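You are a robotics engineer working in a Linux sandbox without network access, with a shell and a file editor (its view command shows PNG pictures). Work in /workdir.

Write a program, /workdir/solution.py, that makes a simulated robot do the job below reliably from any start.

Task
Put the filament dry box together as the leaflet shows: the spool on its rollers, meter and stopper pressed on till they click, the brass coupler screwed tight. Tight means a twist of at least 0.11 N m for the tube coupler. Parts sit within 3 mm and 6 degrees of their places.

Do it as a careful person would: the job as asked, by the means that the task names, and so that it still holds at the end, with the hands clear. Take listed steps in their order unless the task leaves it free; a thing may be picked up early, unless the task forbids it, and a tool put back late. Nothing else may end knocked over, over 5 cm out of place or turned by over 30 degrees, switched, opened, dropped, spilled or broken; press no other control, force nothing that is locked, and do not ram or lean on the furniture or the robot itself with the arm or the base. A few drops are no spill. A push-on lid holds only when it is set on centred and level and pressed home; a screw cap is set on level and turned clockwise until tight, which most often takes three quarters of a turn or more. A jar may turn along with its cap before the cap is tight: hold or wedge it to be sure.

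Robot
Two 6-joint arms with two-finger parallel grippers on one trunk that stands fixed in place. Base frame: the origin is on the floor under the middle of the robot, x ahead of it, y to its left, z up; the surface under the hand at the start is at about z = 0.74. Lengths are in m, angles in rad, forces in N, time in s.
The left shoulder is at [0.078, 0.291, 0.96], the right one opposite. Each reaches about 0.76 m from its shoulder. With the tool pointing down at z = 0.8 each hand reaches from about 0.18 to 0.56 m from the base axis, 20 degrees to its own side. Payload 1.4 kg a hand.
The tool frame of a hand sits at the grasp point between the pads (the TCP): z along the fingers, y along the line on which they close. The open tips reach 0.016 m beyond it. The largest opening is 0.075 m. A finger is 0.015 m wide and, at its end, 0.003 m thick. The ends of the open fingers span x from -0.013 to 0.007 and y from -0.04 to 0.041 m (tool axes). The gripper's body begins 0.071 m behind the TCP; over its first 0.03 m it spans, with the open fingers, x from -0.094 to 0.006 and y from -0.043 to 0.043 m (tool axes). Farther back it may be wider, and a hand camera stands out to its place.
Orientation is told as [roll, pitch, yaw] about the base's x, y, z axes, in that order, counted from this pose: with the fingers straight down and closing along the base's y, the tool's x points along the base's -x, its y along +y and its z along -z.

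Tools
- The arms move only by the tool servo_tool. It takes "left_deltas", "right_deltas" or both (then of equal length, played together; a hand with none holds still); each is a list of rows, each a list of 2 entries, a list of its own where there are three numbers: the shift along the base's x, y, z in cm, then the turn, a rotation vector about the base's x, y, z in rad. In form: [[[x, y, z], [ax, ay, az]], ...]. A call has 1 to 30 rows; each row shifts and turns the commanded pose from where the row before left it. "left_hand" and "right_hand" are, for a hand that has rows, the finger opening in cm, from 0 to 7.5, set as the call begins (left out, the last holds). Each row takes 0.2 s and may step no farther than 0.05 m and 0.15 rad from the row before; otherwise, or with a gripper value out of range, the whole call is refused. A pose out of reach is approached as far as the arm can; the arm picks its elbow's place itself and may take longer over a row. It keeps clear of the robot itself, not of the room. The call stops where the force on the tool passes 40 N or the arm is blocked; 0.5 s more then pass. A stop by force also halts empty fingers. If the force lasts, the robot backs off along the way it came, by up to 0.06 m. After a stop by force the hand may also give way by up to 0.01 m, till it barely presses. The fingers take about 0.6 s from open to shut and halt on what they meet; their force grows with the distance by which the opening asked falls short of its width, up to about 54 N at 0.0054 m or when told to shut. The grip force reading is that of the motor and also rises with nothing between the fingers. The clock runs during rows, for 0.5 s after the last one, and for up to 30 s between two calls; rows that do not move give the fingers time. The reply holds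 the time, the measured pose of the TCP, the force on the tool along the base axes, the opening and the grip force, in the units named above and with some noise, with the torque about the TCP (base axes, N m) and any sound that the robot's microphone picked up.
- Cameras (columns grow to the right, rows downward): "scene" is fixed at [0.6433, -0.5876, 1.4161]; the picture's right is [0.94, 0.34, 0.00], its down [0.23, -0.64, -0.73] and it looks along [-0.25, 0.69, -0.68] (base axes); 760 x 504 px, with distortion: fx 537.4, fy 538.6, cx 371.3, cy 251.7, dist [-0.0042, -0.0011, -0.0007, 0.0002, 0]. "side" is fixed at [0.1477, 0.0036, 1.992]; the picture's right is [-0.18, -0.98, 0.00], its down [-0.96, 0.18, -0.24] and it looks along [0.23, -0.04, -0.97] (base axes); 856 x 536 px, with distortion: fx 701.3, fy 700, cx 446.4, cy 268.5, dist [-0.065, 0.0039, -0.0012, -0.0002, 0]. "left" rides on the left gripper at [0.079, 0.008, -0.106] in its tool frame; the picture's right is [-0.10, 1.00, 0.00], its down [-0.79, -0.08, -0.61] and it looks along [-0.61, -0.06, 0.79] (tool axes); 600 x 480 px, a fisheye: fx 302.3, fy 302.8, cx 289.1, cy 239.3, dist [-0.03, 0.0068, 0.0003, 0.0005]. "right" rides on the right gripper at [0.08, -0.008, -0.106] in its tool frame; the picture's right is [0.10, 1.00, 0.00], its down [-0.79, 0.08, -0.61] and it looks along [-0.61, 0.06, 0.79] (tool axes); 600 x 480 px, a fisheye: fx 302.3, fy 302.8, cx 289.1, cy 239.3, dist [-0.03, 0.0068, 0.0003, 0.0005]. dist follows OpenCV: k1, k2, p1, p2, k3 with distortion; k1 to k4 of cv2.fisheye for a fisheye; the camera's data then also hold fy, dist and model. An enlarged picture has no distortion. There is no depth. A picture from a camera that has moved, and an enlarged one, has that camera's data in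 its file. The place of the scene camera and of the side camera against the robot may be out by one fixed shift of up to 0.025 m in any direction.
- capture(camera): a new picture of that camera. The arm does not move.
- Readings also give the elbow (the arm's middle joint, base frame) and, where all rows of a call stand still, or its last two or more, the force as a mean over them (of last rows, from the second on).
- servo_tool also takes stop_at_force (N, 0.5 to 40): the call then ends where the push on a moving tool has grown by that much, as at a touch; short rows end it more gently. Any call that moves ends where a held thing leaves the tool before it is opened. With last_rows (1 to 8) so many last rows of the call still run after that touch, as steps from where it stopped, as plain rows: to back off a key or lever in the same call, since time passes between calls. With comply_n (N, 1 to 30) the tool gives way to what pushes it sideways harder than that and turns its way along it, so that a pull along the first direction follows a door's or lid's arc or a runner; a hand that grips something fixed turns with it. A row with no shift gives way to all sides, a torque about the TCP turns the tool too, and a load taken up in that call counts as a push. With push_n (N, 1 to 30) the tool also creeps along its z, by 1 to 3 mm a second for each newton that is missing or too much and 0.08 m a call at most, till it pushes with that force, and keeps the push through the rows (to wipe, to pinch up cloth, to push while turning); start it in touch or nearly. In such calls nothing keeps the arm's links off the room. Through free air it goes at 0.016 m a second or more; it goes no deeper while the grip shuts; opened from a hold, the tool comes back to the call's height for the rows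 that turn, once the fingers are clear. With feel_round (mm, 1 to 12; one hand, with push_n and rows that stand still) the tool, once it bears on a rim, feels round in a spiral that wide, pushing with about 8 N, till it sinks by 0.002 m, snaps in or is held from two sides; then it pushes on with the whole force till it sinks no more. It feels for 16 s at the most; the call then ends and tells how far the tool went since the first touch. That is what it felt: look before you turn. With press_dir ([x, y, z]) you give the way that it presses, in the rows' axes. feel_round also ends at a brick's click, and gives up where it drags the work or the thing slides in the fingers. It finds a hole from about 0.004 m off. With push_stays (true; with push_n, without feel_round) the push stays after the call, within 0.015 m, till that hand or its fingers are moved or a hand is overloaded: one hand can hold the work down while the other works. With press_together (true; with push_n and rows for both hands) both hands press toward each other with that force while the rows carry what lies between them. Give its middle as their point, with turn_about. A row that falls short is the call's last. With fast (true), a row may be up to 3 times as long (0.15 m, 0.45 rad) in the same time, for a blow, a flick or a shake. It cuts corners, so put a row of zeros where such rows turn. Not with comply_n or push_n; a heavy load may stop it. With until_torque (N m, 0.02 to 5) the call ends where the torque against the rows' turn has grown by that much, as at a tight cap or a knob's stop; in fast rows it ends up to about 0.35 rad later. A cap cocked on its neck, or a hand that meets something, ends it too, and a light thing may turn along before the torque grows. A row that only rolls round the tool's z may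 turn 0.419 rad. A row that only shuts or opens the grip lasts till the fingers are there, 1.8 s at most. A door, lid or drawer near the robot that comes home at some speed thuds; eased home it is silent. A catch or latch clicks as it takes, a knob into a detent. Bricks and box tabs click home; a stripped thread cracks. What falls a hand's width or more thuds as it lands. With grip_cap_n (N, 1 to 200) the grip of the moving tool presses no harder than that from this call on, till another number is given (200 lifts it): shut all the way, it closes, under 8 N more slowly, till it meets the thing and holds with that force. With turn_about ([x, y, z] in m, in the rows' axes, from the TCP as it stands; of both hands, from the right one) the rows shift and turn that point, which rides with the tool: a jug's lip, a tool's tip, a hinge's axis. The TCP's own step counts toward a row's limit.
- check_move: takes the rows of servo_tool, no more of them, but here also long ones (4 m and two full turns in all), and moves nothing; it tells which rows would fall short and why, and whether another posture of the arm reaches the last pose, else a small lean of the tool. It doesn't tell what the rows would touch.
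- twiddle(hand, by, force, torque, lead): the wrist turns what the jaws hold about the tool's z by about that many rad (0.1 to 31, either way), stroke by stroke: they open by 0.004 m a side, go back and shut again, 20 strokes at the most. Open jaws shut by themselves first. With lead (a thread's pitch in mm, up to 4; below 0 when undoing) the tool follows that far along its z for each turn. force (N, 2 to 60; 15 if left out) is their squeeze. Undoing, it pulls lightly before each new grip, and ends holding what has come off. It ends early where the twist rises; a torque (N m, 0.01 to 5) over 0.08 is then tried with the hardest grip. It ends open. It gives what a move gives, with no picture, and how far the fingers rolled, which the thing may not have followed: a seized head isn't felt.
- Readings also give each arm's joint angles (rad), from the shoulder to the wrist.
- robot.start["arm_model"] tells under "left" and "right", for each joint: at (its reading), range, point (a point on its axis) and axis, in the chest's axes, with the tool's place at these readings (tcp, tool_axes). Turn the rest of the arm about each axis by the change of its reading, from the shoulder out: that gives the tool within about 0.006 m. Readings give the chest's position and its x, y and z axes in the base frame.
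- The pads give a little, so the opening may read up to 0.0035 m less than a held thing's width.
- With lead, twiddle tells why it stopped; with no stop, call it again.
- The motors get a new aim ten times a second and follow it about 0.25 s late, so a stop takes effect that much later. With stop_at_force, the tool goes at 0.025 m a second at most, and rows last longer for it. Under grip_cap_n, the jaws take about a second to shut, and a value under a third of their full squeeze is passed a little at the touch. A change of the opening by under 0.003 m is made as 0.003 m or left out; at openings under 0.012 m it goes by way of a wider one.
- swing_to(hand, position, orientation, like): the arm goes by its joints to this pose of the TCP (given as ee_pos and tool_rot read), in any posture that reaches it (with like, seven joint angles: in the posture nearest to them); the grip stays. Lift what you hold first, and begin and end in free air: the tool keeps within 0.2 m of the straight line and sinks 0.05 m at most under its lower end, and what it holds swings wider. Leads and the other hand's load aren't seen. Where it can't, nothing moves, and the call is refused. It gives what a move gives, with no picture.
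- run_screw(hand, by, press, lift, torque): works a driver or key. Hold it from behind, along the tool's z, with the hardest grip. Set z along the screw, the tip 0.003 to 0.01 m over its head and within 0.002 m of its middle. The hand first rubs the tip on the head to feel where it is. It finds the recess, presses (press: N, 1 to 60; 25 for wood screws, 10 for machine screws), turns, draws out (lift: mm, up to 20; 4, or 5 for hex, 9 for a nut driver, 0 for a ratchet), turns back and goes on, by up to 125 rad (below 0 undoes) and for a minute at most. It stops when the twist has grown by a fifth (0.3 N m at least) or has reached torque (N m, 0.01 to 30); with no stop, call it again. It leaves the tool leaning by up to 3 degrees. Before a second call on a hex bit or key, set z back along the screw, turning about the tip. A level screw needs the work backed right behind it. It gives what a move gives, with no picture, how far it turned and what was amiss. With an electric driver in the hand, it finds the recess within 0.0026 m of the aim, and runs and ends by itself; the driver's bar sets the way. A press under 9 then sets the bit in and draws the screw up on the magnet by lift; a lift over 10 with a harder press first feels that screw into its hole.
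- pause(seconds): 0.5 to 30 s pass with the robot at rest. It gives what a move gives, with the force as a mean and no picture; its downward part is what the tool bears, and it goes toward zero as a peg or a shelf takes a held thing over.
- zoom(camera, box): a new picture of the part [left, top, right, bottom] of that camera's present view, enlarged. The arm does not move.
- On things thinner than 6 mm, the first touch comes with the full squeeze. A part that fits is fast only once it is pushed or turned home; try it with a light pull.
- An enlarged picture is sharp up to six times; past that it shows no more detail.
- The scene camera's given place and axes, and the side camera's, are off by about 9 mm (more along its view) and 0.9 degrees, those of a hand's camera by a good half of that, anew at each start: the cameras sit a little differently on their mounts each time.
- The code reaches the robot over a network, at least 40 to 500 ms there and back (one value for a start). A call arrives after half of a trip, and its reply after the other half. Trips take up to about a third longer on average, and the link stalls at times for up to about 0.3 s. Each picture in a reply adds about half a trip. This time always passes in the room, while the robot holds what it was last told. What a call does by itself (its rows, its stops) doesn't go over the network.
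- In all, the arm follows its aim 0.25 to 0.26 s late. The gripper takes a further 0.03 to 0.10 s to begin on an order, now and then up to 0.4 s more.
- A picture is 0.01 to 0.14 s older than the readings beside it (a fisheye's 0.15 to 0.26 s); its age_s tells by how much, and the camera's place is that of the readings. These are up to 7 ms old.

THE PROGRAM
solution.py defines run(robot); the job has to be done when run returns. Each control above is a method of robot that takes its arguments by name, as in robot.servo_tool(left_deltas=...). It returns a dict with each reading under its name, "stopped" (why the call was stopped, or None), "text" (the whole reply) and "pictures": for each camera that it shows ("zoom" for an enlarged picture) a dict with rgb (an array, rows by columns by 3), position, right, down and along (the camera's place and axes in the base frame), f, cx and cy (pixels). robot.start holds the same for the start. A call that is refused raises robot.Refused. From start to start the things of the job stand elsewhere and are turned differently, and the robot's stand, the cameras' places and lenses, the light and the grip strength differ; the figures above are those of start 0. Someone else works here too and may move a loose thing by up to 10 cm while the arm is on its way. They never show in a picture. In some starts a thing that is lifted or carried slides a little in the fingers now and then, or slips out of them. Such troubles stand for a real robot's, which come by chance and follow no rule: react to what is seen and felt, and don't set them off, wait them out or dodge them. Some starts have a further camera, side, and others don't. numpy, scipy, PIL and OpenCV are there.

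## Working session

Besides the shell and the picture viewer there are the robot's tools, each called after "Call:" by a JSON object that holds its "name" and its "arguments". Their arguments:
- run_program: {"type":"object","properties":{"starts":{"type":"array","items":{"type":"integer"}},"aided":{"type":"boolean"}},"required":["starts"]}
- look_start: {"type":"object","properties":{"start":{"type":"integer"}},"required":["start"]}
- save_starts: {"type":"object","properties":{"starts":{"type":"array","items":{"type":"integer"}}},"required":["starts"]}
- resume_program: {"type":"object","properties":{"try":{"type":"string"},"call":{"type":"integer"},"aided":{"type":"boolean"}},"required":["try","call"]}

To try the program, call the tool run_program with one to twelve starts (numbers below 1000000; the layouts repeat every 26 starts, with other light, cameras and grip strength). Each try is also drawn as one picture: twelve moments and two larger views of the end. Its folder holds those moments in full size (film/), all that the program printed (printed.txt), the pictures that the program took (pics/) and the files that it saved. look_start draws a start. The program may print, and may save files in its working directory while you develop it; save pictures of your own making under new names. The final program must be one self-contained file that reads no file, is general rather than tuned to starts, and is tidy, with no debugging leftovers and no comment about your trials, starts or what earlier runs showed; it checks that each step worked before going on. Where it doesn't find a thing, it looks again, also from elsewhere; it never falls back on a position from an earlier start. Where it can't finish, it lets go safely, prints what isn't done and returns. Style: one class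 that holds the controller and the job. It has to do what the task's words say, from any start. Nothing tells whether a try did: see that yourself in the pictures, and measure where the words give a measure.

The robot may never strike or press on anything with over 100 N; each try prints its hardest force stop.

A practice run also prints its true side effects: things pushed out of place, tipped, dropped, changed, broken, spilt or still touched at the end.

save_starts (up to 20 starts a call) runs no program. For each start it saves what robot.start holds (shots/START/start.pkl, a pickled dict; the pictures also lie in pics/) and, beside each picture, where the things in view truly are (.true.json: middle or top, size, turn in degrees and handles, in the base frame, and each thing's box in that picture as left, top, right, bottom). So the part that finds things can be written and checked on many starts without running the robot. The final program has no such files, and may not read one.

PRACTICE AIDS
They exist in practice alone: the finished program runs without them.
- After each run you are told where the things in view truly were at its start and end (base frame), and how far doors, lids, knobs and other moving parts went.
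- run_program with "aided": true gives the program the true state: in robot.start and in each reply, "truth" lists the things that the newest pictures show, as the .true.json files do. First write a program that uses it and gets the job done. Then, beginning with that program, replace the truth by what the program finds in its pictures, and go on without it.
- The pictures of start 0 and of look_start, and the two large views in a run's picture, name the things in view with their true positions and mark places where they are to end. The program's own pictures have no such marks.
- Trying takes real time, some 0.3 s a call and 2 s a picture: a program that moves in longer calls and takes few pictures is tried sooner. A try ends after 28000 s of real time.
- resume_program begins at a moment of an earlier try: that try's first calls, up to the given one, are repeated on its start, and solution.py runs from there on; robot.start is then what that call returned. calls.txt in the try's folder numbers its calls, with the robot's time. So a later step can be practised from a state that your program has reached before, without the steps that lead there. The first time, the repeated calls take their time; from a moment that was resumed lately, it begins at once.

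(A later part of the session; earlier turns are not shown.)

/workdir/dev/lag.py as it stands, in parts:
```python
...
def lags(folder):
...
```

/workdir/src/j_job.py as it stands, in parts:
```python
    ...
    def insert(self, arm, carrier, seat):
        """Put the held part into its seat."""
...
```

```bash
cd /workdir && cat src/i_hands.py
```

```text
    # ------------------------------------------------------------ choosing a grasp

    def effort(self, arm, tools, openings, solids, rise, margin=0.06):
        """Cost of each tool pose for coming in along the fingers and for lifting from there; inf where it can't be.

        Postures like those in which something has gone wrong cost more.
        """
        stops = [tools, tools @ shift(-Z * 0.02), tools @ shift(-Z * STANDOFF), shift(Z * rise / 2) @ tools, shift(Z * rise) @ tools]
        joints = joints_for(arm, np.array(stops))
        rooms, gap = joint_room(joints), np.full(len(tools), -1.0)
        for opening in np.unique(openings):
            chosen = (rooms.min(0) > margin) & (openings == opening) & (tools[:, 2, 2] < 0.1)
            if chosen.any():
                gaps = arm_clearance(arm, joints[:, chosen].reshape(-1, 6), hand_balls(opening), solids)
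                gap[chosen] = gaps.reshape(len(stops), -1).min(0)
        cost = np.full(len(tools), np.inf)
        good = gap > (margin - 0.06) / 15
        eyes, spots = (stops[2][good] @ arm.mount)[:, :3, 3], tools[good, :3, 3]
        blind = 0.8 * ~in_sight(eyes, spots + Z * 0.015, solids) + 3 * ~in_sight(eyes, spots - Z * 0.02, BODY)
        tilt = np.arccos(np.clip(-tools[good, 2, 2], -1, 1))
        cost[good] = (tilt ** 2 + 10 * np.maximum(tilt - 0.88, 0) + 2 * tools[good, 2, 1] ** 2 + blind
                      + 4 * np.maximum(0.25 - rooms[0, good], 0) + 5 * np.maximum(0.16 - rooms.min(0)[good], 0)
                      + 120 * np.maximum(0.006 - gap[good], 0) + np.maximum(1.2 - joints[0, good, 2], 0)
                      + sum(np.exp(-length((joints[0, good] - mishap) / 0.4) ** 2) for mishap in arm.mishaps))
        return cost

    def best_turns(self, arm, thing, frames, grips, stage, solids, margin=0.06):
        """For each grip, the least cost of having a part so in one of some frames, and the pose that has it.

        stage is "take", "seat" or "screw". Screwing costs less where the hand can turn on for long.
        """
        poses = np.concatenate([frame @ thing.kind.turns for frame in frames])
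        tools = poses[None] @ grips.tools[:, None]
        openings = np.minimum(grips.widths + SPARE / (2 if stage == "seat" else 1), OPEN)
        rise = {"seat": thing.kind.looks[0], "screw": 0.005}.get(stage, max(LIFT, self.depth_in_seat(thing, frames[0])))
        costs = self.effort(arm, tools.reshape(-1, 4, 4), np.repeat(openings, len(poses)), solids, rise, margin)
        costs = costs.reshape(tools.shape[:2])
        if stage == "screw":
            steps = np.cumprod([np.isfinite(np.roll(costs, k, 1)) for k in range(1, STROKE + 1)], 0).sum(0)
            costs = np.where(steps > 1, costs + STROKE / np.maximum(steps, 1), np.inf)
        return costs.min(1), poses[costs.argmin(1)]

    def depth_in_seat(self, thing, frame):
        """How far a part in some pose has to go up to be clear of its seat."""
        offsets = [(frame - seat)[:3, 3] for seat in self.free_seats(thing)[1]]
        return max([0] + [thing.kind.looks[0] - offset[2] for offset in offsets if length(offset[:2]) < 0.04 and offset[2] > -0.03])

    def access(self, thing, frames, stage):
        """For each arm and each grip of a part, the cost of having it so in one of some frames, and the best pose."""
        both = [self.best_turns(arm, thing, frames, thing.kind.grips, stage, self.obstacles(thing)) for arm in self.arms]
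        return Record(costs=np.array([costs for costs, _ in both]) + thing.kind.grips.costs / 2, poses=[poses for _, poses in both])

    def grounded(self, thing, frame=None):
        """A thing's pose, or another one for it, raised if it would reach into what it lies on."""
        frame = thing.pose if frame is None else frame
        corners = carry(frame, thing.kind.shape.corners)
        return shift(Z * np.clip(np.max(np.where(self.on_board(corners), BOARD, TABLE) - corners[:, 2]), 0, 0.008)) @ frame

    def on_board(self, points, border=0.002):
        return (np.abs(carry(inverse(self.board.pose), points)[..., :2]) < self.board.kind.solids[0].half[:2] - border).all(-1)

    def joined(self, thing, taking, setting, carrier):
        """The cheapest way to take a part and to set it down with one grip."""
        costs = taking.costs + setting.costs
        arm, k = np.unravel_index(costs.argmin(), costs.shape)
        return Record(thing=thing, arm=self.arms[arm], cost=costs[arm, k], width=thing.kind.grips.widths[k], carrier=carrier,
                      grip=inverse(self.grounded(thing)) @ taking.poses[arm][k] @ thing.kind.grips.tools[k],
                      seat=inverse(carrier.pose) @ setting.poses[arm][k])

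    def places_aside(self, thing, *avoided, targets=HANDY):
        """Poses in which a part can stand on bare places of the board, near some targets but away from some things."""
        spots = carry(self.board.pose, block(np.arange(-0.27, 0.28, 0.015), np.arange(-0.135, 0.14, 0.015), (0.006,)))
        solids = self.obstacles(thing)[len(FURNITURE) + len(self.unseen) + 1:]
        apart = np.min([length(spots - other.pose[:3, 3]) for other in (self.things["base"], *avoided)], 0)
        places, nearly_upright = [], thing.pose[2, 2] > np.cos(18 * DEG)
        as_it_lies = yawed(45, 360, pose(thing.pose[:3, :3])) if nearly_upright and targets is ALL_OVER else []
        for rest in thing.kind.stands + as_it_lies:
            rest = shift(-Z * carry(rest, thing.kind.shape.corners)[:, 2].min()) @ rest
            centres, radii = carry(rest, thing.kind.balls[:, :3]), thing.kind.balls[:, 3]
            outline, low = spots[:, None] + centres * [1, 1, 0] + Z * 0.008, centres[:, 2] - radii < 0.01
            room = np.min([(distance_to(solid, outline) - radii).min(1) for solid in solids], 0)
            usable = (room > 0.015) & self.on_board(outline[:, low], radii[low, None] + 0.004).all(1)
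            for target in targets:
                merit = np.minimum(room, 0.06) + 0.5 * np.minimum(apart, 0.17) - 0.1 * len(targets) * length(spots[:, :2] - target)
                place = shift(spots[np.where(usable, merit, -9).argmax()]) @ rest
                if usable.any() and not any(np.allclose(place, other, atol=0.04) for other in places):
                    places.append(place)
        return places

    def handy_seats(self, thing):
        """The free seats of a part; the hood's only the way round in which the coupler will be easy enough to turn."""
        seats, coupler, costs = self.free_seats(thing)[1], self.things["coupler"], []
        if thing.name != "hood":
            return seats
        for seat in seats:
            with self.supposing({"hood": seat}):
                costs.append(self.access(coupler, self.free_seats(coupler)[1], "screw").costs.min())
        return [seat for seat, cost in zip(seats, costs) if cost <= max(min(costs) + 0.2, HARD_TO_TURN)]

    def own_move(self, thing, targets=HANDY):
        """The cheapest way to start a part toward its seat: straight there, or to a place where it can be grasped anew."""
        carrier = self.free_seats(thing)[0]
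        taking, seating = self.access(thing, [self.grounded(thing)], "take"), self.access(thing, self.handy_seats(thing), "seat")
        plans = [self.joined(thing, taking, seating, carrier)]
        if plans[0].cost > 1.5 * DETOUR and np.isfinite(taking.costs.min() + seating.costs.min()):
            stages = [self.access(thing, [place], "take") for place in self.places_aside(thing, targets=targets)
                      if length(between(place, thing.pose) * np.repeat([1, 0.1], 3)) > 0.03]
            onward = [(stage.costs + seating.costs).min() + DETOUR for stage in stages]
            for stage, cost in zip(stages, onward):
                plans.append(self.joined(thing, taking, stage, self.board))
                plans[-1].cost += min(cost, *((stage.costs + other.costs).min() + DETOUR + rest for other, rest in zip(stages, onward)))
        return cheapest(plans)

    @contextlib.contextmanager
    def supposing(self, poses):
        """Plan as if some things had other poses, given by their names."""
        real = {name: self.things[name].pose for name in poses}
        for name in poses:
            self.things[name].pose = poses[name]
        try:
            yield
        finally:
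            for name in poses:
                self.things[name].pose = real[name]

    def cost_if(self, thing, poses):
        with self.supposing(poses):
            return self.own_move(thing).cost

    def making_way(self, other, thing, poses):
        """The move of a loose part to the place where it best lets a part be fitted, with some poses supposed by then."""
        taking = self.access(other, [self.grounded(other)], "take")
        places = self.places_aside(other, thing, other) if np.isfinite(taking.costs.min()) else []
        plans = sorted((self.joined(other, taking, self.access(other, [place], "take"), self.board) for place in places),
                       key=lambda plan: plan.cost)[:8]
        for plan in plans:
            if np.isfinite(plan.cost):
                plan.cost += self.cost_if(thing, {**poses, other.name: self.board.pose @ plan.seat})
        return cheapest(plans)

    def clearing(self, thing):
        """A move that takes one of one or two loose parts out of the way of another."""
        ends = [frame[:2, 3] for frame in (thing.pose, *self.free_seats(thing)[1])]
        near = [other for other in self.things.values() if other is not thing and other.kind.name in SEATS and other.carrier is None
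                and length(ends - other.pose[:2, 3]).min() < 0.15 + other.kind.size / 2]
        for count in (1, 2):
            plans = []
            for group in itertools.combinations(near, count):
                gone = {other.name: shift(-Z) @ other.pose for other in group}
                if np.isfinite(self.cost_if(thing, gone)):
                    plans += [self.making_way(other, thing, gone) for other in group]
            if np.isfinite(cheapest(plans).cost):
                break
        return cheapest(plans)

    def fetching(self):
        """A move that takes a small part out from behind the base, if the finished box would be badly in its way."""
        finished = {name: self.free_seats(self.things[name])[1][0] for name in PARTS if name not in FASTENED}
        hood_seats = self.handy_seats(self.things["hood"])
        for thing in (self.things[name] for name in FASTENED):
            later = min(self.cost_if(thing, {**finished, "hood": seat}) for seat in hood_seats)
            if later > DETOUR:
                plan = self.making_way(thing, thing, finished)
                if plan.cost + DETOUR / 2 < later:
                    return plan
        return cheapest([])

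    def plan(self, thing):
        """The next move that brings a part nearer to being home."""
        if thing.carrier:
            gripping = self.access(thing, [thing.pose], "screw")
            ways = [lambda: self.joined(thing, gripping, gripping, thing.carrier)]
        else:
            ways = [self.fetching] * (thing.name not in FASTENED)
            ways += [lambda: self.own_move(thing), lambda: self.clearing(thing), lambda: self.own_move(thing, ALL_OVER)]
        for way in ways:
            plan = way()
            if np.isfinite(plan.cost):
                return plan
        raise self.missing(thing, "can't be grasped as it seems to lie")

    # ------------------------------------------------------------ taking and setting down

    def grasp(self, plan):
        """Shut the fingers on a part as planned."""
        arm, thing = plan.arm, plan.thing
        self.choose(arm)
        self.travel(arm, joints_for(arm, self.grounded(thing) @ plan.grip @ shift(-Z * STANDOFF)), min(plan.width + SPARE, OPEN))
        if not self.examine(arm, thing):
            raise Trouble(f"the {thing.name} lies otherwise than it seemed")
        arm.engaged = True
        self.glide(arm, thing.pose @ plan.grip @ shift(-Z * 0.022))
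        self.settle(arm, thing.pose @ plan.grip @ shift(-Z * 0.022), within=(2 * MM, 4 * MM, 0.04), tries=3)
        self.glide(arm, thing.pose @ plan.grip, 0.006, fine=True)
        self.refit(thing, self.close_up(arm, thing), (0.0015, 0.03))
        self.settle(arm, thing.pose @ plan.grip, within=(1.8 * MM, 1.5 * MM, 0.05), tries=5)
        self.clasp(arm, thing, plan.width, plan.grip)

    def lift(self, arm):
        depth = self.depth_in_seat(arm.held, arm.held.pose)
        self.back_off(arm, Z * (depth if depth > 0.005 else LIFT))
        arm.engaged = False
        self.check_hold(arm)

    def clasp(self, arm, thing, width, grip):
        """Shut the fingers on a part: the pads centre it and turn it square to their faces."""
        self.grip(arm, 0, grip_cap_n=thing.kind.squeeze)
        if abs(arm.opening - width + MM) > 4 * MM:
            raise self.missing(thing, "was missed by the fingers")
        seen, planned = inverse(true_tool(arm)) @ thing.pose, inverse(grip)
        square = pose(swing(seen[:3, :3] @ planned[1, :3], Y)) @ shift(-PAD) @ seen
        arm.held, arm.width, arm.load, arm.origin = thing, arm.opening, thing.kind.weight, true_tool(arm)
        arm.grasp = shift(PAD + Y * (planned[1, 3] - square[1, 3])) @ square

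    def check_hold(self, arm):
        """See how the part sits in the fingers now: it can slide between the pads and swivel on them, a heavy one far."""
        thing = arm.held
        view = self.close_up(arm, thing)
        tool = true_tool(arm, view.joints)
        for swivel in (0, *FAR_SWIVELS * (thing.kind.weight > 1)):
            grasp, lever = shift(PAD) @ spin(Y * swivel) @ shift(-PAD) @ arm.grasp, np.eye(6)
            lever[:3, 3:] = np.cross(np.eye(3), grasp[:3, 3] - PAD).T
            motions = (np.kron(np.eye(2), tool[:3, :3]) @ lever)[:, [0, 2, 1, 3, 4, 5]]
            slides = np.r_[np.outer([0, 0.005, 0.01, 0.015], -motions[2, :2]), 0.004 * ring(6)]
            steps = np.c_[slides, [0] * 4 + [0.15, -0.15] * 3] @ motions[:, [0, 1, 4]].T
            found = self.best_fit(thing, view, tool @ grasp, motions * [0.0015, 0.0015, 0.0005, 0.01, 0.03, 0.015],
                                  motions * [0.003, 0.003, 0.0005, 0.015, 0.1, 0.02], steps, 3, PLAIN)
            if found.support >= (1.5 * SURE if swivel else SURE):
                arm.grasp, thing.pose = inverse(tool) @ found.pose, found.pose
                return

    def pose_for(self, arm, frames, stage):
        """Of some frames and their like, the one that the held part can best be brought to; aside it may be askew."""
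        for swivel in [0] * bool(frames) + [-ASKEW, ASKEW] * (bool(frames) and stage == "take"):
            tool = inverse(arm.grasp) @ shift(PAD) @ spin(Y * swivel) @ shift(-PAD)
            held = Record(tools=tool[None], widths=np.array([arm.width]))
            costs, poses = self.best_turns(arm, arm.held, frames, held, stage, self.obstacles(), 0.012)
            if np.isfinite(costs[0]):
                return self.grounded(arm.held, poses[0] @ tool @ arm.grasp)
        raise NoWay(f"the {arm.held.name} can't be set down from this grasp")

    @staticmethod
    def over(arm, frame, height):
        """The tool's pose that holds its part at a height over a frame."""
        return shift(Z * height) @ frame @ inverse(arm.grasp)

    def compare(self, arm, carrier, seat):
        """Look at the held part and at its seat."""
        self.check_hold(arm)
        view = self.look_at(arm, (carrier.pose @ seat)[:3, 3], 0.05 + arm.held.kind.size / 3)
        if not self.track(carrier, view) and not arm.engaged:
            raise self.missing(carrier)

    @staticmethod
    def foot_of(arm):
        """The middle of the held part's lowest level, in the tool frame."""
        thing = arm.held
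        middle = carry(thing.pose, thing.kind.shape.centre)
        return carry(inverse(true_tool(arm)), np.r_[middle[:2], carry(thing.pose, thing.kind.shape.corners)[:, 2].min()])

    def height_over(self, arm, frame):
        return arm.held.pose[2, 3] - frame[2, 3]

    def dip(self, arm, carrier, seat):
        """Line the held part up just over its seat's rim till the pictures show it so, and take it just under the rim.

        That last move is made by the shoulder alone, which keeps it on course.
        """
        rim = arm.held.kind.rim
        for tolerance in np.array([0.7, 0.9, 0.9, 1.1, 1.3, 1.5]) * MM:
            self.compare(arm, carrier, seat)
            foot = self.foot_of(arm)
            fall = tool_slopes(arm, arm.joints, carry(true_tool(arm), foot))[:3, 1]
            hover = shift(fall / fall[2] * HOVER) @ self.over(arm, carrier.pose @ seat, rim)
            if not self.settle(arm, hover, foot, (tolerance, 2.5 * MM, 0.04), 5, fall):
                break
        step = (rim - 0.003 - self.height_over(arm, carrier.pose @ seat)) / fall[2]
        self.drive(arm, arm.joints + np.outer([0.5, 1], np.eye(6)[1] * step), fine=True, free=False)

    def lower(self, arm, frame, beyond=0.004):
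        """Let the held part down toward a frame in short steps, till it is there or bears on something."""
        withheld = 0
        while withheld < np.clip(self.height_over(arm, frame), 0.003, 0.006):
            before = self.height_over(arm, frame)
            step = min(0.006, before + beyond)
            if step < 0.003:
                break
            with contextlib.suppress(NoWay):
                self.glide(arm, self.over(arm, frame, before - step), 0.0031, fine=True, free=False)
            withheld = max(0, withheld + 0.8 * step - before + self.height_over(arm, frame))

    def bear_down(self, arm):
        """Press straight down with the fingertips, harder and harder, till something snaps in."""
        start, lead = true_tool(arm), np.zeros(6)
        for force in PRESSING:
            if "snap" in self.heard:
                break
            sunk = (carry(true_tool(arm), TIPS) - carry(start, TIPS)) * Z
            joints = joints_for(arm, shift(sunk) @ start)
            lead = lead + 0.5 * (joints - arm.joints)
            goal = joints + lead + self.give(arm, joints, TIPS, -Z * force)
            with contextlib.suppress(Bump):
                self.send(arm, [*strides(arm.command, goal, 0.002 * force), goal, goal])

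    def release(self, arm, spare=SPARE / 2):
        """Let go without a jolt, and draw the hand back."""
        arm.load = 0.0
        self.relax(arm)
        arm.held, arm.engaged = None, False
        self.grip(arm, arm.opening + spare)
        self.back_off(arm, -true_tool(arm)[:3, 2] * STANDOFF)

    def back_off(self, arm, step):
        """Shift the tool by as much of a step as the arm can."""
        for share in (1, 0.75, 0.5, 0.25):
            with contextlib.suppress(NoWay):
                return self.glide(arm, shift(step * share) @ true_tool(arm), 0.006)

    def put_aside(self, arm, place):
        """Stand the held part on a place."""
        thing = arm.held
        self.travel(arm, joints_for(arm, self.over(arm, place, max(LIFT, self.depth_in_seat(thing, place)))))
        self.check_hold(arm)
        self.glide(arm, self.over(arm, place, 0.008), 0.006)
        self.lower(arm, place, 0.01)
        self.release(arm, SPARE)
        self.examine(arm, thing)
```

```bash
cd /workdir && cat src/j_job.py
```

```text
    # ------------------------------------------------------------ the job

    def free_seats(self, thing):
        """The part's carrier, and the poses of those seats on it that no other part has taken."""
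        name, seats = SEATS[thing.kind.name]
        carrier = self.things[name]
        taken = [other.pose[:3, 3] for other in self.things.values() if other.kind is thing.kind and other.carrier and other is not thing]
        return carrier, [seat for seat in carrier.pose @ seats if all(length(seat[:3, 3] - place) > 0.02 for place in taken)]

    def misfit(self, thing):
        """How far a part is from the nearest of its free seats: aside, up or down, and turned."""
        poses = np.concatenate([seat @ thing.kind.turns for seat in self.free_seats(thing)[1]])
        centre = thing.kind.shape.centre
        offsets = carry_each(poses, centre[None])[:, 0] - carry(thing.pose, centre)
        angles = length(turn_of(poses @ inverse(thing.pose)))
        if len(thing.kind.turns) >= len(ROUND):
            angles = np.arccos(np.clip(poses[:, :3, 2] @ thing.pose[:3, 2], -1, 1))
        misfits = np.c_[length(offsets[:, :2]), np.abs(offsets[:, 2]), angles]
        return misfits[(misfits / thing.kind.leeway).max(1).argmin()]

    def is_seated(self, thing):
        """Whether a part seems to be in a seat; one that was so before is given more leeway."""
        return (self.misfit(thing) < thing.kind.leeway * (2 if thing.carrier else 1)).all()

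    def judge(self, arm, thing):
        """From a picture of a part and its carrier together: "seated", "amiss" or "unseen"."""
        carrier, view = self.free_seats(thing)[0], self.close_up(arm, thing, 0.045)
        self.track(carrier, view)
        if not self.refit(thing, view):
            return "unseen"
        if thing.name == "hood":
            self.orient(thing, [view])
        if not self.is_seated(thing):
            return "amiss"
        thing.carrier = carrier
        return "seated"

    def inspect(self, parts):
        """Judge some parts from above, from a second place those that don't seem seated, and note what is to be done.

        Where a bound part seems amiss, it is the carrier that is looked for anew.
        """
        carrier, verdicts = self.free_seats(parts[-1])[0], {}
        model = carrier.kind.shape
        outline = carry(carrier.pose, block(*np.c_[model.low, model.high][:2], (model.high[2],)))
        for arm in self.nearest_first(carrier.pose):
            tops = [[*thing.pose[:2, 3], carry(thing.pose, thing.kind.shape.corners)[:, 2].max() + 0.005] for thing in parts]
            with contextlib.suppress(NoWay):
                self.choose(arm)
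                self.vantage(arm, np.r_[tops, outline], np.ones(len(parts) + len(outline)), (0.2, 0.33))
                if self.track(carrier, self.close_up(arm, carrier)):
                    verdicts.update({thing.name: self.judge(arm, thing) for thing in parts})
            parts = [thing for thing in parts if verdicts.get(thing.name) != "seated"]
            if not parts:
                return
        for thing in parts:
            if verdicts.get(thing.name) == "unseen":
                self.lost.append(thing)
            elif not verdicts or is_bound(thing):
                self.lost.append(carrier)
            else:
                unseat(thing)

    def leave(self, arm, thing):
        """Take the hand off a part in its seat, and see how it lies."""
        self.release(arm)
        if self.judge(arm, thing) != "seated":
            self.inspect([thing])

    def insert(self, arm, carrier, seat):
        """Put the held part into its seat."""
        thing, kind = arm.held, arm.held.kind
        seat = inverse(carrier.pose) @ self.pose_for(arm, [carrier.pose @ seat], "seat")
        self.travel(arm, joints_for(arm, self.over(arm, carrier.pose @ seat, kind.looks[0])))
        for height in kind.looks[1:]:
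            self.compare(arm, carrier, seat)
            arm.engaged = True
            self.glide(arm, self.over(arm, carrier.pose @ seat, height), 0.007)
        aim = seat
        for misses in range(5):
            self.dip(arm, carrier, aim)
            self.lower(arm, carrier.pose @ aim)
            self.compare(arm, carrier, seat)
            if self.entered(thing):
                return
            if misses:
                aim = inverse(carrier.pose) @ shift(self.error_of_sight(arm, carrier.pose @ seat)) @ carrier.pose @ seat
            self.glide(arm, self.over(arm, carrier.pose @ aim, kind.looks[-1] + 0.003), 0.006)
        raise self.missing(carrier, f"doesn't take the {thing.name}")

    def error_of_sight(self, arm, seat):
        """How far along the line of sight a part is misjudged that rests on its seat's rim, by the height that it seems to have."""
        ray = unit(arm.held.pose[:3, 3] - (true_tool(arm) @ arm.mount)[:3, 3])
        return ray * np.clip((self.height_over(arm, seat) - arm.held.kind.rim) * ray[2] / (ray[2] ** 2 + 0.05), -3.5 * MM, 3.5 * MM)

    def entered(self, thing):
        """Whether a held part is so far in its seat that it can't miss it."""
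        return (self.misfit(thing) < np.maximum(thing.kind.leeway, [5 * MM, min(0.6 * thing.kind.rim, 6.5 * MM), 10 * DEG])).all()

    def best_poke(self, thing):
        """The arm and the pose of the shut hand, from a part's top, in which pressing on it bends the arm least."""
        tools, options = shift(top_of(thing)) @ POKES, []
        for arm in self.arms:
            costs = self.effort(arm, tools, np.zeros(len(tools)), self.obstacles(thing), 0.005)
            for k in np.flatnonzero(np.isfinite(costs)):
                joints = joints_for(arm, tools[k])
                aim = joints + self.give(arm, joints, TIPS, -Z * PRESSING[-1])
                cost = costs[k] + 40 * length(between(tools[k], true_tool(arm, aim))[:3]) + 20 * max(0, 0.05 - joint_room(aim))
                options.append(Record(arm=arm, poke=POKES[k], cost=cost))
        if not options:
            raise NoWay(f"no hand gets at the {thing.name} to press it")
        return cheapest(options)

    def press(self, thing):
        """Press a seated part home with the shut fingertips."""
        best = self.best_poke(thing)
        arm = best.arm
        self.choose(arm)
        self.travel(arm, joints_for(arm, shift(top_of(thing)) @ best.poke @ shift(-Z * STANDOFF)), 0)
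        if self.judge(arm, thing) != "seated":
            return self.inspect([thing])
        arm.engaged, touch = True, shift(top_of(thing)) @ best.poke
        self.glide(arm, shift(Z * 0.007) @ touch, 0.008)
        self.settle(arm, shift(Z * 0.006) @ touch, TIPS, (1.2 * MM, 2.5 * MM, 0.05), 4)
        self.glide(arm, shift(-Z * 0.002) @ touch, 0.003, fine=True, free=False)
        self.bear_down(arm)
        thing.fast = "snap" in self.heard
        arm.mishaps += [arm.joints] * (not thing.fast)
        self.leave(arm, thing)

    def stroke(self, arm):
        """The tool's poses, step by step, that turn the held coupler clockwise as far as there is room, also to draw back."""
        axis = shift(arm.held.pose[:3, 3])
        tools = axis @ spins(Z, -np.arange(0, 4, SCREW_STEP)) @ inverse(axis) @ true_tool(arm)
        path, drawn_back = joints_for(arm, np.array([tools, tools @ shift(-Z * 0.8 * STANDOFF)]))
        free = np.minimum(joint_room(path), joint_room(drawn_back))[1:] > 0.02
        free &= np.abs(np.diff(path, axis=0)).max(1) < 2.5 * SCREW_STEP
        free[free] = arm_clearance(arm, path[1:][free], hand_balls(arm.width + SPARE / 2), self.obstacles()) > -0.003
        return tools[1:1 + np.append(free, False).argmin()]

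    def screw(self, arm):
        """Turn the held coupler, bearing on it lightly, till it resists or the wrist is at its end; returns whether it is tight.

        It goes step by step where the twist is not known to be low, so that the box isn't turned along.
        An arm can bind in a long stroke, so the coupler counts as tight only if it resists a fresh grip at once.
        """
        thing, arm.load, twists = arm.held, -BEARING, []
        self.grip(arm, 0, grip_cap_n=HARD)
        tools, done, sunk = self.stroke(arm), 0, 0.0
        while done < len(tools):
            before, steps = true_tool(arm), 1 if done < 4 or max(twists[-2:]) > RISING else 5
            sunk = min(sunk, before[2, 3] - tools[0, 2, 3])
            path = joints_for(arm, shift(Z * sunk) @ tools[done:done + steps])
            if joint_room(path).min() < 0:
                break
            self.drive(arm, path, free=False)
            done += steps
            thing.turned -= between(before, true_tool(arm))[5] / (2 * np.pi)
            twists.append(arm.torque[2])
            if any(len(twists) >= running and min(twists[-running:]) > twist for twist, running in RESISTING):
                return done <= AT_ONCE
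        return False

    def advance(self, thing):
        """Make the next move toward a part's being home."""
        if thing.carrier and thing.name in PRESSED:
            return self.press(thing)
        if thing.name in SMALL and abs(thing.pose[2, 2]) < 0.7:
            self.study(thing)
        plan, self.heard = self.plan(thing), ""
        arm = plan.arm
        self.grasp(plan)
        if plan.carrier is self.board:
            self.lift(arm)
            return self.put_aside(arm, self.pose_for(arm, [self.board.pose @ plan.seat], "take"))
        if thing.carrier is None:
            self.lift(arm)
            self.insert(arm, plan.carrier, plan.seat)
        if thing.name == "coupler":
            thing.carrier = plan.carrier
            thing.fast = self.screw(arm)
        self.leave(arm, thing)
        if thing.turned > MOST_TURNS and not thing.fast:
            unseat(thing)

    def free_hands(self):
        """Let go of a part that is in its seat; put any other aside, or else back where it was taken."""
        for arm in self.arms:
            thing = arm.held
            if thing is None:
                if arm.engaged:
                    self.release(arm)
            elif thing.carrier or self.entered(thing):
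                self.leave(arm, thing)
            else:
                if arm.engaged:
                    self.lift(arm)
                with contextlib.suppress(NoWay):
                    self.put_aside(arm, self.pose_for(arm, self.places_aside(thing), "take"))
                if arm.held is not None:
                    self.put_aside(arm, self.grounded(thing, arm.origin @ arm.grasp))

    def clear_up(self):
        """Get the hands free and find what is lost."""
        self.free_hands()
        for name in dict.fromkeys(thing.name for thing in self.lost):
            thing = self.things[name]
            self.find(thing)
            self.lost = [other for other in self.lost if other is not thing]
            if name in PARTS and (self.misfit(thing)[:2] < 0.015).all():
                self.inspect([thing])
            else:
                unseat(thing)

    @contextlib.contextmanager
    def trying(self):
        """Go on after a trouble or a reckoning that has no result, and remember the postures in which the hands had it."""
        try:
            yield
        except (Trouble, ValueError) as trouble:
            print(f"Trying again: {trouble}.")
            for arm in self.arms:
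                arm.mishaps += [arm.joints] * arm.engaged

    def install(self, thing):
        """Work on a part till it is home; a stroke that gets the coupler on doesn't count as an attempt."""
        attempts = 0
        while self.lost or not is_home(thing):
            if attempts == ATTEMPTS:
                raise Trouble(f"the {thing.name} could not be fitted")
            turned = thing.turned
            with self.trying():
                self.clear_up()
                if not self.lost and not is_home(thing):
                    self.advance(thing)
            attempts += thing.turned < turned + 0.04

    def assemble(self):
        """Find the kit and take the leaflet's steps in their order, checking the parts of each before they are covered."""
        for _ in range(3):
            with self.trying():
                self.free_hands()
                self.survey()
                break
        else:
            raise Trouble("the kit was not found")
        for names in STEPS:
            parts = [self.things[name] for name in names]
            for _ in range(4):
                for thing in parts:
                    self.install(thing)
                with self.trying():
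                    self.free_hands()
                    self.inspect(parts)
                    if not self.lost and all(map(is_home, parts)):
                        break
            if not all(map(is_home, parts)):
                raise Trouble("a part doesn't stay in its seat")

    def withdraw(self):
        """Leave nothing in the hands, and take them clear."""
        with contextlib.suppress(Trouble):
            self.free_hands()
        for arm in self.arms:
            with contextlib.suppress(Trouble):
                if arm.held is not None:
                    self.lower(arm, shift(Z * (TABLE - arm.held.pose[2, 3])) @ arm.held.pose)
                    self.release(arm)
            with contextlib.suppress(Trouble):
                self.park(arm)

    def run(self):
        try:
            self.assemble()
        except Trouble as trouble:
            print(f"Giving up: {trouble}.")
        self.withdraw()
        undone = [name for name in PARTS if name not in self.things or not is_home(self.things[name])]
        print("Not done: " + ", ".join(undone) + "." if undone else "The dry box is put together.")


def run(robot):
    DryBoxJob(robot).run()
```

```bash
cd /workdir && ls runs/037_start37 | head; sed -n 658,668p runs/037_start37/calls.txt | cut -c1-420; cat dev/lag.py
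```

```text
calls.txt
film
film.png
loaded.py
log.txt
o_0040_stopper.jpg
o_0044_stopper.jpg
o_0047_hold.jpg
o_0049_hold.jpg
o_0056_stopper.jpg
658 1101.1 s servo_tool
659 1103.0 s servo_tool
660 1104.0 s servo_tool
661 1104.8 s servo_tool
662 1107.0 s servo_tool
663 1107.9 s swing_to
664 1109.0 s servo_tool
665 1110.0 s servo_tool
666 1116.8 s servo_tool
667 1118.4 s servo_tool
668 1118.5 s zoom
"""command vs reading per call: lag.py folder first last arm"""
import sys; sys.path.insert(0,'/workdir/dev')
from views import *
def lags(folder):
    job,_=load_views(folder,0,0); rp=Replay(folder); cmd={a.name:job.reported_tool(rp.start,a.name) for a in job.arms}
    for n,(name,kw,r) in enumerate(rp.log,1):
        if isinstance(r,str) or 'left_ee_pos' not in r: continue
        for arm in job.arms:
            rows=kw.get(arm.name+'_deltas')
            if name=='swing_to' and kw['hand']==arm.name:
                cmd[arm.name]=job.reported_tool({arm.name+'_ee_pos':kw['position'],arm.name+'_tool_rot':kw['orientation']},arm.name)
            if not rows: continue
            for s,t in rows: cmd[arm.name]=nudged(cmd[arm.name],np.r_[np.array(s)/100,t])
            T=job.reported_tool(r,arm.name)
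            yield n,arm,solve_joints(inverse(arm.foot)@cmd[arm.name]),solve_joints(inverse(arm.foot)@T),between(T,cmd[arm.name]),r,rows
if __name__=='__main__':
    a,b=map(int,sys.argv[2:4])
    for n,arm,c,q,d,r,rows in lags(sys.argv[1]):
        if a<=n<=b: print(n,arm.name,len(rows),'q',np.round(q*100),'lag',mm(c-q).round(),'d',mm(d).round(),'F',r[arm.name+'_ft_force'],'play',mm(arm.play).round())
```

```bash
cd /workdir && python3 dev/lag.py runs/037_start37 656 666 2>&1 | cut -c1-260
```

```text
656 left 7 q [-40.  60. 130.  74. -35.  70.] lag [ 3. 55. -0. 48. -2. 20.] d [-11.   7. -29.  43.  86. -14.] F [-4.6, 1.8, 4.1] play [12. 25.  7. 11. 17. 16.]
657 left 7 q [-38.  67. 118.  90. -44.  96.] lag [ 5. 56.  0. 41. -3. 23.] d [-10.   6. -29.  36.  80. -15.] F [-4.7, 2.8, 3.5] play [12. 25.  7. 11. 17. 16.]
658 left 7 q [-37.  77. 101. 110. -50. 124.] lag [ 6. 57. -4. 37. -1. 20.] d [ -8.   6. -28.  32.  75. -11.] F [-4.1, 1.2, 3.9] play [12. 25.  7. 11. 17. 16.]
659 left 6 q [-37.  88.  80. 131. -53. 147.] lag [ 5. 48. 14. 19.  3. 20.] d [ -7.   6. -28.  30.  65. -11.] F [-5.9, 0.6, 3.8] play [12. 25.  7. 11. 17. 16.]
660 left 2 q [-37.  88.  79. 131. -53. 147.] lag [ 1. -0. 10. -4. -2.  1.] d [-1.  1. -2.  0.  5.  0.] F [-0.2, -0.2, -0.2] play [12. 25.  7. 11. 17. 16.]
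661 left 1 q [-37.  88.  79. 131. -53. 147.] lag [ 0.  2.  6. -2. -2. -0.] d [-1.  0. -2.  0.  5.  0.] F [-3.1, 0.9, -0.9] play [12. 25.  7. 11. 17. 16.]
662 left 8 q [-33.  93.  58. 137. -54. 152.] lag [  7.  20.  -1. 128. -14.   8.] d [-27.  11. -14.  34. 138.  -3.] F [-6.7, 1.2, -4.1] play [12. 25.  7. 11. 17. 16.]
664 left 2 q [-33.  93.  57. 136. -54. 151.] lag [ 0.  8. 15. 12.  1.  1.] d [-5.  2. -9. 12. 32. -0.] F [1.1, 0.4, 0.8] play [12. 25.  7. 11. 17. 16.]
665 left 1 q [-33.  95.  55. 136. -53. 151.] lag [  0. -10.  43.   8.   0.  -1.] d [-8.  3. -9. 14. 41.  2.] F [1.3, 0.0, 0.8] play [12. 25.  7. 11. 17. 16.]
666 left 30 q [ -60.   65.   95.  122.   48. -105.] lag [ -6. -33.  13. -16.  21. -22.] d [  1.  -1.  13. -15. -46.  19.] F [4.9, -3.1, 1.6] play [12. 25.  7. 11. 17. 16.]
```

```bash
cd /workdir && cat src/d_arms.py
```

```text
# ---------------------------------------------------------------- kinematics

# Joint axes and their offsets from the joint before: swivel, shoulder, elbow, wrist pitch, wrist side, roll.
LINKS = ((Z, (0, 0, 0)), (Y, (0.02, 0, 0)), (Y, (0, 0, 0.264)), (Y, (-0.06, 0, 0.245)), (-X, (0, 0, 0.074)), (Z, (0, 0, 0)))
TOOL_OFFSET = np.array([0.044, 0, 0.1663])
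UPPER_ARM, FOREARM, ELBOW_CRANK = 0.264, np.hypot(0.245, 0.06), np.arctan2(0.06, 0.245)
JOINT_LOW = np.array([-2.2, -1.0, ELBOW_CRANK + 0.25, -1.535, -1.535, -2.059])
JOINT_HIGH = np.array([2.2, 2.05, 2.9, 1.535, 1.535, 2.059])
FRICTION_LAG = np.array([8, 22, 14, 13, 16, 14]) * 1e-3      # how far a joint trails its command
STIFFNESS = np.array([80, 80, 80, 12, 10, 10])               # N m per rad
BACKLASH = np.array([3.3, 0, 0, 0, 2.1, 1.5]) * 1e-3
# Expected size of an arm's errors: joint zeros, sag, the foot's pose, the tool's pose.
ERROR_SPREAD = np.repeat([0.03, 0.04, 0.007, 0.012, 0.002, 0.005], [6, 4, 3, 3, 3, 3])


def link_frames(joints):
    """Frames of the six links and of the tool, relative to the arm's foot; joints may be a stack."""
    frames = [np.eye(4)]
    for k, (axis, offset) in enumerate(LINKS):
        frames.append(frames[-1] @ shift(offset) @ spins(axis, joints[..., k]))
    return frames[1:] + [frames[-1] @ shift(TOOL_OFFSET)]


def solve_joints(tool):
    """Joint angles for tool poses relative to the arm's foot (nan where out of reach)."""
    x, z = tool[..., :3, 0], tool[..., :3, 2]
    wrist = tool[..., :3, 3] - TOOL_OFFSET[0] * x - TOOL_OFFSET[2] * z
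    swivel = np.arctan2(wrist[..., 1], wrist[..., 0])
    level = np.swapaxes(spins(Z, swivel)[..., :3, :3], -1, -2)
    x, z, wrist = (np.moveaxis((level @ v[..., None])[..., 0], -1, 0) for v in (x, z, wrist))
    pitch, side = np.arctan2(z[0], z[2]) % (2 * np.pi), np.arcsin(np.clip(z[1], -1, 1))
    out = wrist[0] - LINKS[1][1][0] - LINKS[4][1][2] * np.sin(pitch)
    up = wrist[2] - LINKS[4][1][2] * np.cos(pitch)
    cosine = (out ** 2 + up ** 2 - UPPER_ARM ** 2 - FOREARM ** 2) / (2 * UPPER_ARM * FOREARM)
    bend = np.where(np.abs(cosine) < 1, np.arccos(np.clip(cosine, -1, 1)), np.nan)
    shoulder = np.arctan2(out, up) - np.arctan2(FOREARM * np.sin(bend), UPPER_ARM + FOREARM * np.cos(bend))
    roll = np.arctan2(x[1] * np.cos(side) - (x[0] * np.sin(pitch) + x[2] * np.cos(pitch)) * np.sin(side),
                      x[0] * np.cos(pitch) - x[2] * np.sin(pitch))
    elbow = bend + ELBOW_CRANK
    return np.stack([swivel, shoulder, elbow, pitch - shoulder - elbow, side, roll], -1)


def gravity_levers(joints):
    """How far the arm reaches out from the shoulder, from the elbow and from the wrist."""
    slopes = np.cumsum(joints[..., 1:4], -1) - [0, ELBOW_CRANK, 0]
    return np.cumsum((np.sin(slopes) * [UPPER_ARM, FOREARM, 0.14])[..., ::-1], -1)[..., ::-1]


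def joint_errors(errors, joints):
    """How far the links stand from their readings: zero offsets, and sag in proportion to gravity's lever."""
    sideways = -0.07 * np.sin(joints[..., 4:5]) * np.cos(joints[..., 1:4].sum(-1, keepdims=True))
    still = np.zeros_like(sideways)
    return errors[:6] + np.concatenate([still, errors[6:9] * gravity_levers(joints), -errors[9] * sideways, still], -1)


def friction_lag(arm, joints):
    """How far the joints trail their command the way that they last moved; the shoulder the more, the more it bears."""
    shares, lever = arm.sense.copy(), gravity_levers(joints)[0]
    shares[1] = shares[1] * (0.17 + 2.4 * lever) + 0.08 - 0.63 * lever
    return shares * arm.play


def true_frames(arm, joints, errors=None):
    """Where the links and the tool of an arm really are, by its calibration."""
    errors = arm.errors if errors is None else errors
    frames = [nudged(arm.foot, errors[10:16]) @ f for f in link_frames(joints + joint_errors(errors, joints))]
    return frames[:-1] + [frames[-1] @ nudged(np.eye(4), errors[16:])]


def true_tool(arm, joints=None):
    return true_frames(arm, arm.joints if joints is None else joints)[-1]


def joints_for(arm, tool):
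    """The joint angles at which the tool really has the given poses."""
    ideal = solve_joints(inverse(nudged(arm.foot, arm.errors[10:16])) @ tool @ inverse(nudged(np.eye(4), arm.errors[16:])))
    return ideal - joint_errors(arm.errors, ideal - arm.errors[:6])


def joint_room(joints):
    """Distance from the nearest joint limit, negative where a pose is out of reach."""
    return np.nan_to_num(np.minimum(joints - JOINT_LOW, JOINT_HIGH - joints).min(-1), nan=-1)


def tool_slopes(arm, joints, point):
    """Motion of a point that rides with the tool, and the tool's turn, per joint angle."""
    frames = true_frames(arm, joints)
    axes = [frame[:3, :3] @ axis for frame, (axis, _) in zip(frames, LINKS)]
    return np.array([np.r_[np.cross(axis, point - frame[:3, 3]), axis] for frame, axis in zip(frames, axes)]).T


def calibrate(arms, sightings, landmark):
    """Errors of the arms, and the pose of a landmark, that best explain how the hand cameras saw it."""
    size = len(ERROR_SPREAD)
    state = np.concatenate([arm.errors for arm in arms] + [np.zeros(6)])
    level = between(landmark, standing([*landmark[:2, 3], BOARD], heading(landmark)))
    expected = np.r_[np.zeros(size * len(arms)), level]
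    spread = np.concatenate([ERROR_SPREAD] * len(arms) + [[1, 1, 0.003, 0.012, 0.012, 1]])

    def gaps(values):
        place, result = nudged(landmark, values[-6:]), np.zeros((len(sightings), 6))
        for k, arm in enumerate(arms):
            own = [i for i, s in enumerate(sightings) if s.arm is arm]
            if own:
                tools = true_frames(arm, np.array([sightings[i].joints for i in own]), values[k * size:(k + 1) * size])[-1]
                seen = tools @ arm.mount @ np.array([sightings[i].from_camera for i in own])
                result[own] = np.c_[seen[:, :3, 3] - place[:3, 3], turn_of(seen @ inverse(place))]
        return result / np.repeat([0.0009, 0.004], 3)

    for _ in range(4):
        now = gaps(state)
        weight = np.repeat(1 / (1 + (now ** 2).sum(1) / (4 * np.median((now ** 2).sum(1)) + 12)), 6)
        slopes = np.stack([(gaps(state + 1e-6 * e) - now).ravel() for e in np.eye(len(state))], 1) / 1e-6
        state = state - np.linalg.solve(slopes.T @ (slopes * weight[:, None]) + np.diag(spread ** -2),
                                        slopes.T @ (now.ravel() * weight) + (state - expected) / spread ** 2)
    return [state[k * size:(k + 1) * size] for k in range(len(arms))], nudged(landmark, state[-6:])


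# ---------------------------------------------------------------- clearance

FAR = 0.03              # clearances beyond this are not told apart
BODY_MARGIN = 0.009     # what the robot keeps between an arm and its body
FOREARM_BALLS = np.array([(-0.06, 0, 0.1), (-0.06, 0, 0.17), (-0.06, 0, 0.245)])
WRIST_BALLS = np.array([(0, 0, 0.04), (-0.06, 0, 0.074)])


def box(frame, half_sizes):
    return Record(frame=frame, half=np.array(half_sizes, float), round=False)


def drum(frame, radius, half_height):
    return Record(frame=frame, half=np.array([radius, radius, half_height], float), round=True)


def upright_box(x, y, z):
    """A box from three (low, high) pairs in mm."""
    limits = np.array([x, y, z]) * MM
    return box(shift(limits.mean(1)), np.diff(limits)[:, 0] / 2)


def upright_drum(radius, z, centre=(0, 0)):
    return drum(shift(np.array([*centre, np.mean(z)]) * MM), radius * MM, (z[1] - z[0]) / 2 * MM)


# The robot's stand, its mast, and the feet of the arms with their plates.
BODY = [upright_box((-100, 160), (-420, 420), (790, 855)), upright_drum(45, (850, 1600), (-30, 0)),
        *[upright_drum(65, (850, 1050), (60, y)) for y in (-300, 300)],
        *[upright_box((-100, 80), (y - 105, y + 105), (850, 878)) for y in (-300, 300)]]


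def placed(solids, frame):
    return [Record(frame=frame @ solid.frame, half=solid.half, round=solid.round) for solid in solids]


def distance_to(solid, points):
    """Signed distance from points to a box or drum."""
    local = carry(inverse(solid.frame), points)
    if solid.round:
        beyond = np.stack([length(local[..., :2]), np.abs(local[..., 2])], -1) - solid.half[1:]
    else:
        beyond = np.abs(local) - solid.half
    return length(np.maximum(beyond, 0)) + np.minimum(beyond.max(-1), 0)


def clearance(balls, radii, solids):
    """For each set of balls (sets, balls, 3), the least gap to the solids."""
    gaps = np.full(balls.shape[:2], FAR)
    x, y, z = (np.ascontiguousarray(balls[..., k]) for k in range(3))
    for solid in solids:
        centre, extent = solid.frame[:3, 3], np.abs(solid.frame[:3, :3]) @ solid.half + FAR
        near = np.nonzero((np.abs(z - centre[2]) < extent[2] + radii) & (np.abs(x - centre[0]) < extent[0] + radii)
                          & (np.abs(y - centre[1]) < extent[1] + radii))
        gaps[near] = np.minimum(gaps[near], distance_to(solid, balls[near]) - radii[near[1]])
    return gaps.min(1)


def in_sight(eyes, points, solids):
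    """Whether the lines from eyes to points pass the solids' bounding boxes."""
    free = np.ones(np.broadcast(eyes, points).shape[:-1], bool)
    for solid in solids:
        start, end = carry(inverse(solid.frame), eyes), carry(inverse(solid.frame), points)
        planes = np.array([(side * solid.half - start) / (end - start + 1e-9) for side in (-1, 1)])
        free &= np.maximum(planes.min(0).max(-1), 0) > np.minimum(planes.max(0).min(-1), 1)
    return free


def hand_balls(opening):
    """Balls (x, y, z, radius) in the tool frame that fill the hand; the farther from the tips, the more padded."""
    balls = [(90, 0, -132, 30)] + [(x, 0, -122, 14) for x in (0, 20, 40, 60)] + [(-44, 0, z, 38) for z in (-105, -135, -165)]
    balls += [(x, y, -76, 18) for x in (-84, -57, -31, -4) for y in (-40, -13, 13, 40)]
    for z, back, thickness, count in ((14.5, -5.5, 3, 3), (9, -10, 4, 4), (2, -17, 5, 4), (-6, -24, 7, 4), (-16, -34, 10, 4),
                                      (-28, -53, 15, 4), (-40, -78, 21, 5), (-55, -97, 29, 5)):
        radius = thickness / 2
        balls += [(x, side * (opening / 2 / MM + radius), z, radius + max(0, -z) / 20)
                  for x in np.linspace(back + radius, 6.5 - radius, count) for side in (-1, 1)]
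    return np.array(balls) * MM


def arm_clearance(arm, joints, balls, solids):
    """Least gap between the solids and an arm whose tool carries the given balls, for a stack of joint angles.

    The robot keeps clear of its own body by its readings, so that has to be allowed for as well.
    """
    def gaps(errors, solids):
        frames = true_frames(arm, joints, errors)
        centres = np.concatenate([carry_each(frames[-1], balls[:, :3]), carry_each(frames[2], FOREARM_BALLS),
                                  carry_each(frames[3], WRIST_BALLS)], 1)
        return clearance(centres, np.r_[balls[:, 3], [0.05] * 5], solids)

    return np.minimum(gaps(arm.errors, solids), gaps(0 * arm.errors, BODY) - BODY_MARGIN)


def strides(start, end, size):
    """Evenly spaced joint angles from just after start to end, no joint moving by more than size at a time."""
    count = max(1, int(np.ceil(np.abs(end - start).max() / size)))
    return start + (end - start) * (np.arange(1, count + 1) / count)[:, None]
```

```bash
cd /workdir && cat > tmp/t_j4.py <<'EOF'
import sys,glob; sys.path.insert(0,'/workdir/dev')
from lag import *
import pickle
out=[]
for f in sys.argv[1:]:
    try:
        for n,arm,c,q,d,r,rows in lags(f):
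            out.append((f,n,arm.name,c,q))
    except Exception as e: print(f,e)
pickle.dump(out,open('tmp/j4_%s.pkl'%sys.argv[1].split('/')[-1],'wb'))
EOF
ls runs | grep -E "^03[2-7]" | wc -l; nproc; free -g | head -2
time (ls -d runs/03[2347]_start* | xargs -P 4 -n 1 python3 tmp/t_j4.py) 2>&1 | tail -5
```

```text
40
2
               total        used        free      shared  buff/cache   available
Mem:               3           0           3           0           0           3
runs/033_start48 [Errno 2] No such file or directory: 'runs/033_start48/state_end.pkl'
runs/033_start68 [Errno 2] No such file or directory: 'runs/033_start68/state_end.pkl'
runs/034_start33 [Errno 2] No such file or directory: 'runs/034_start33/state_end.pkl'
runs/034_start40 [Errno 2] No such file or directory: 'runs/034_start40/state_end.pkl'
runs/034_start63 [Errno 2] No such file or directory: 'runs/034_start63/state_end.pkl'
real	0m13.124s
user	0m24.350s
sys	0m1.501s
```

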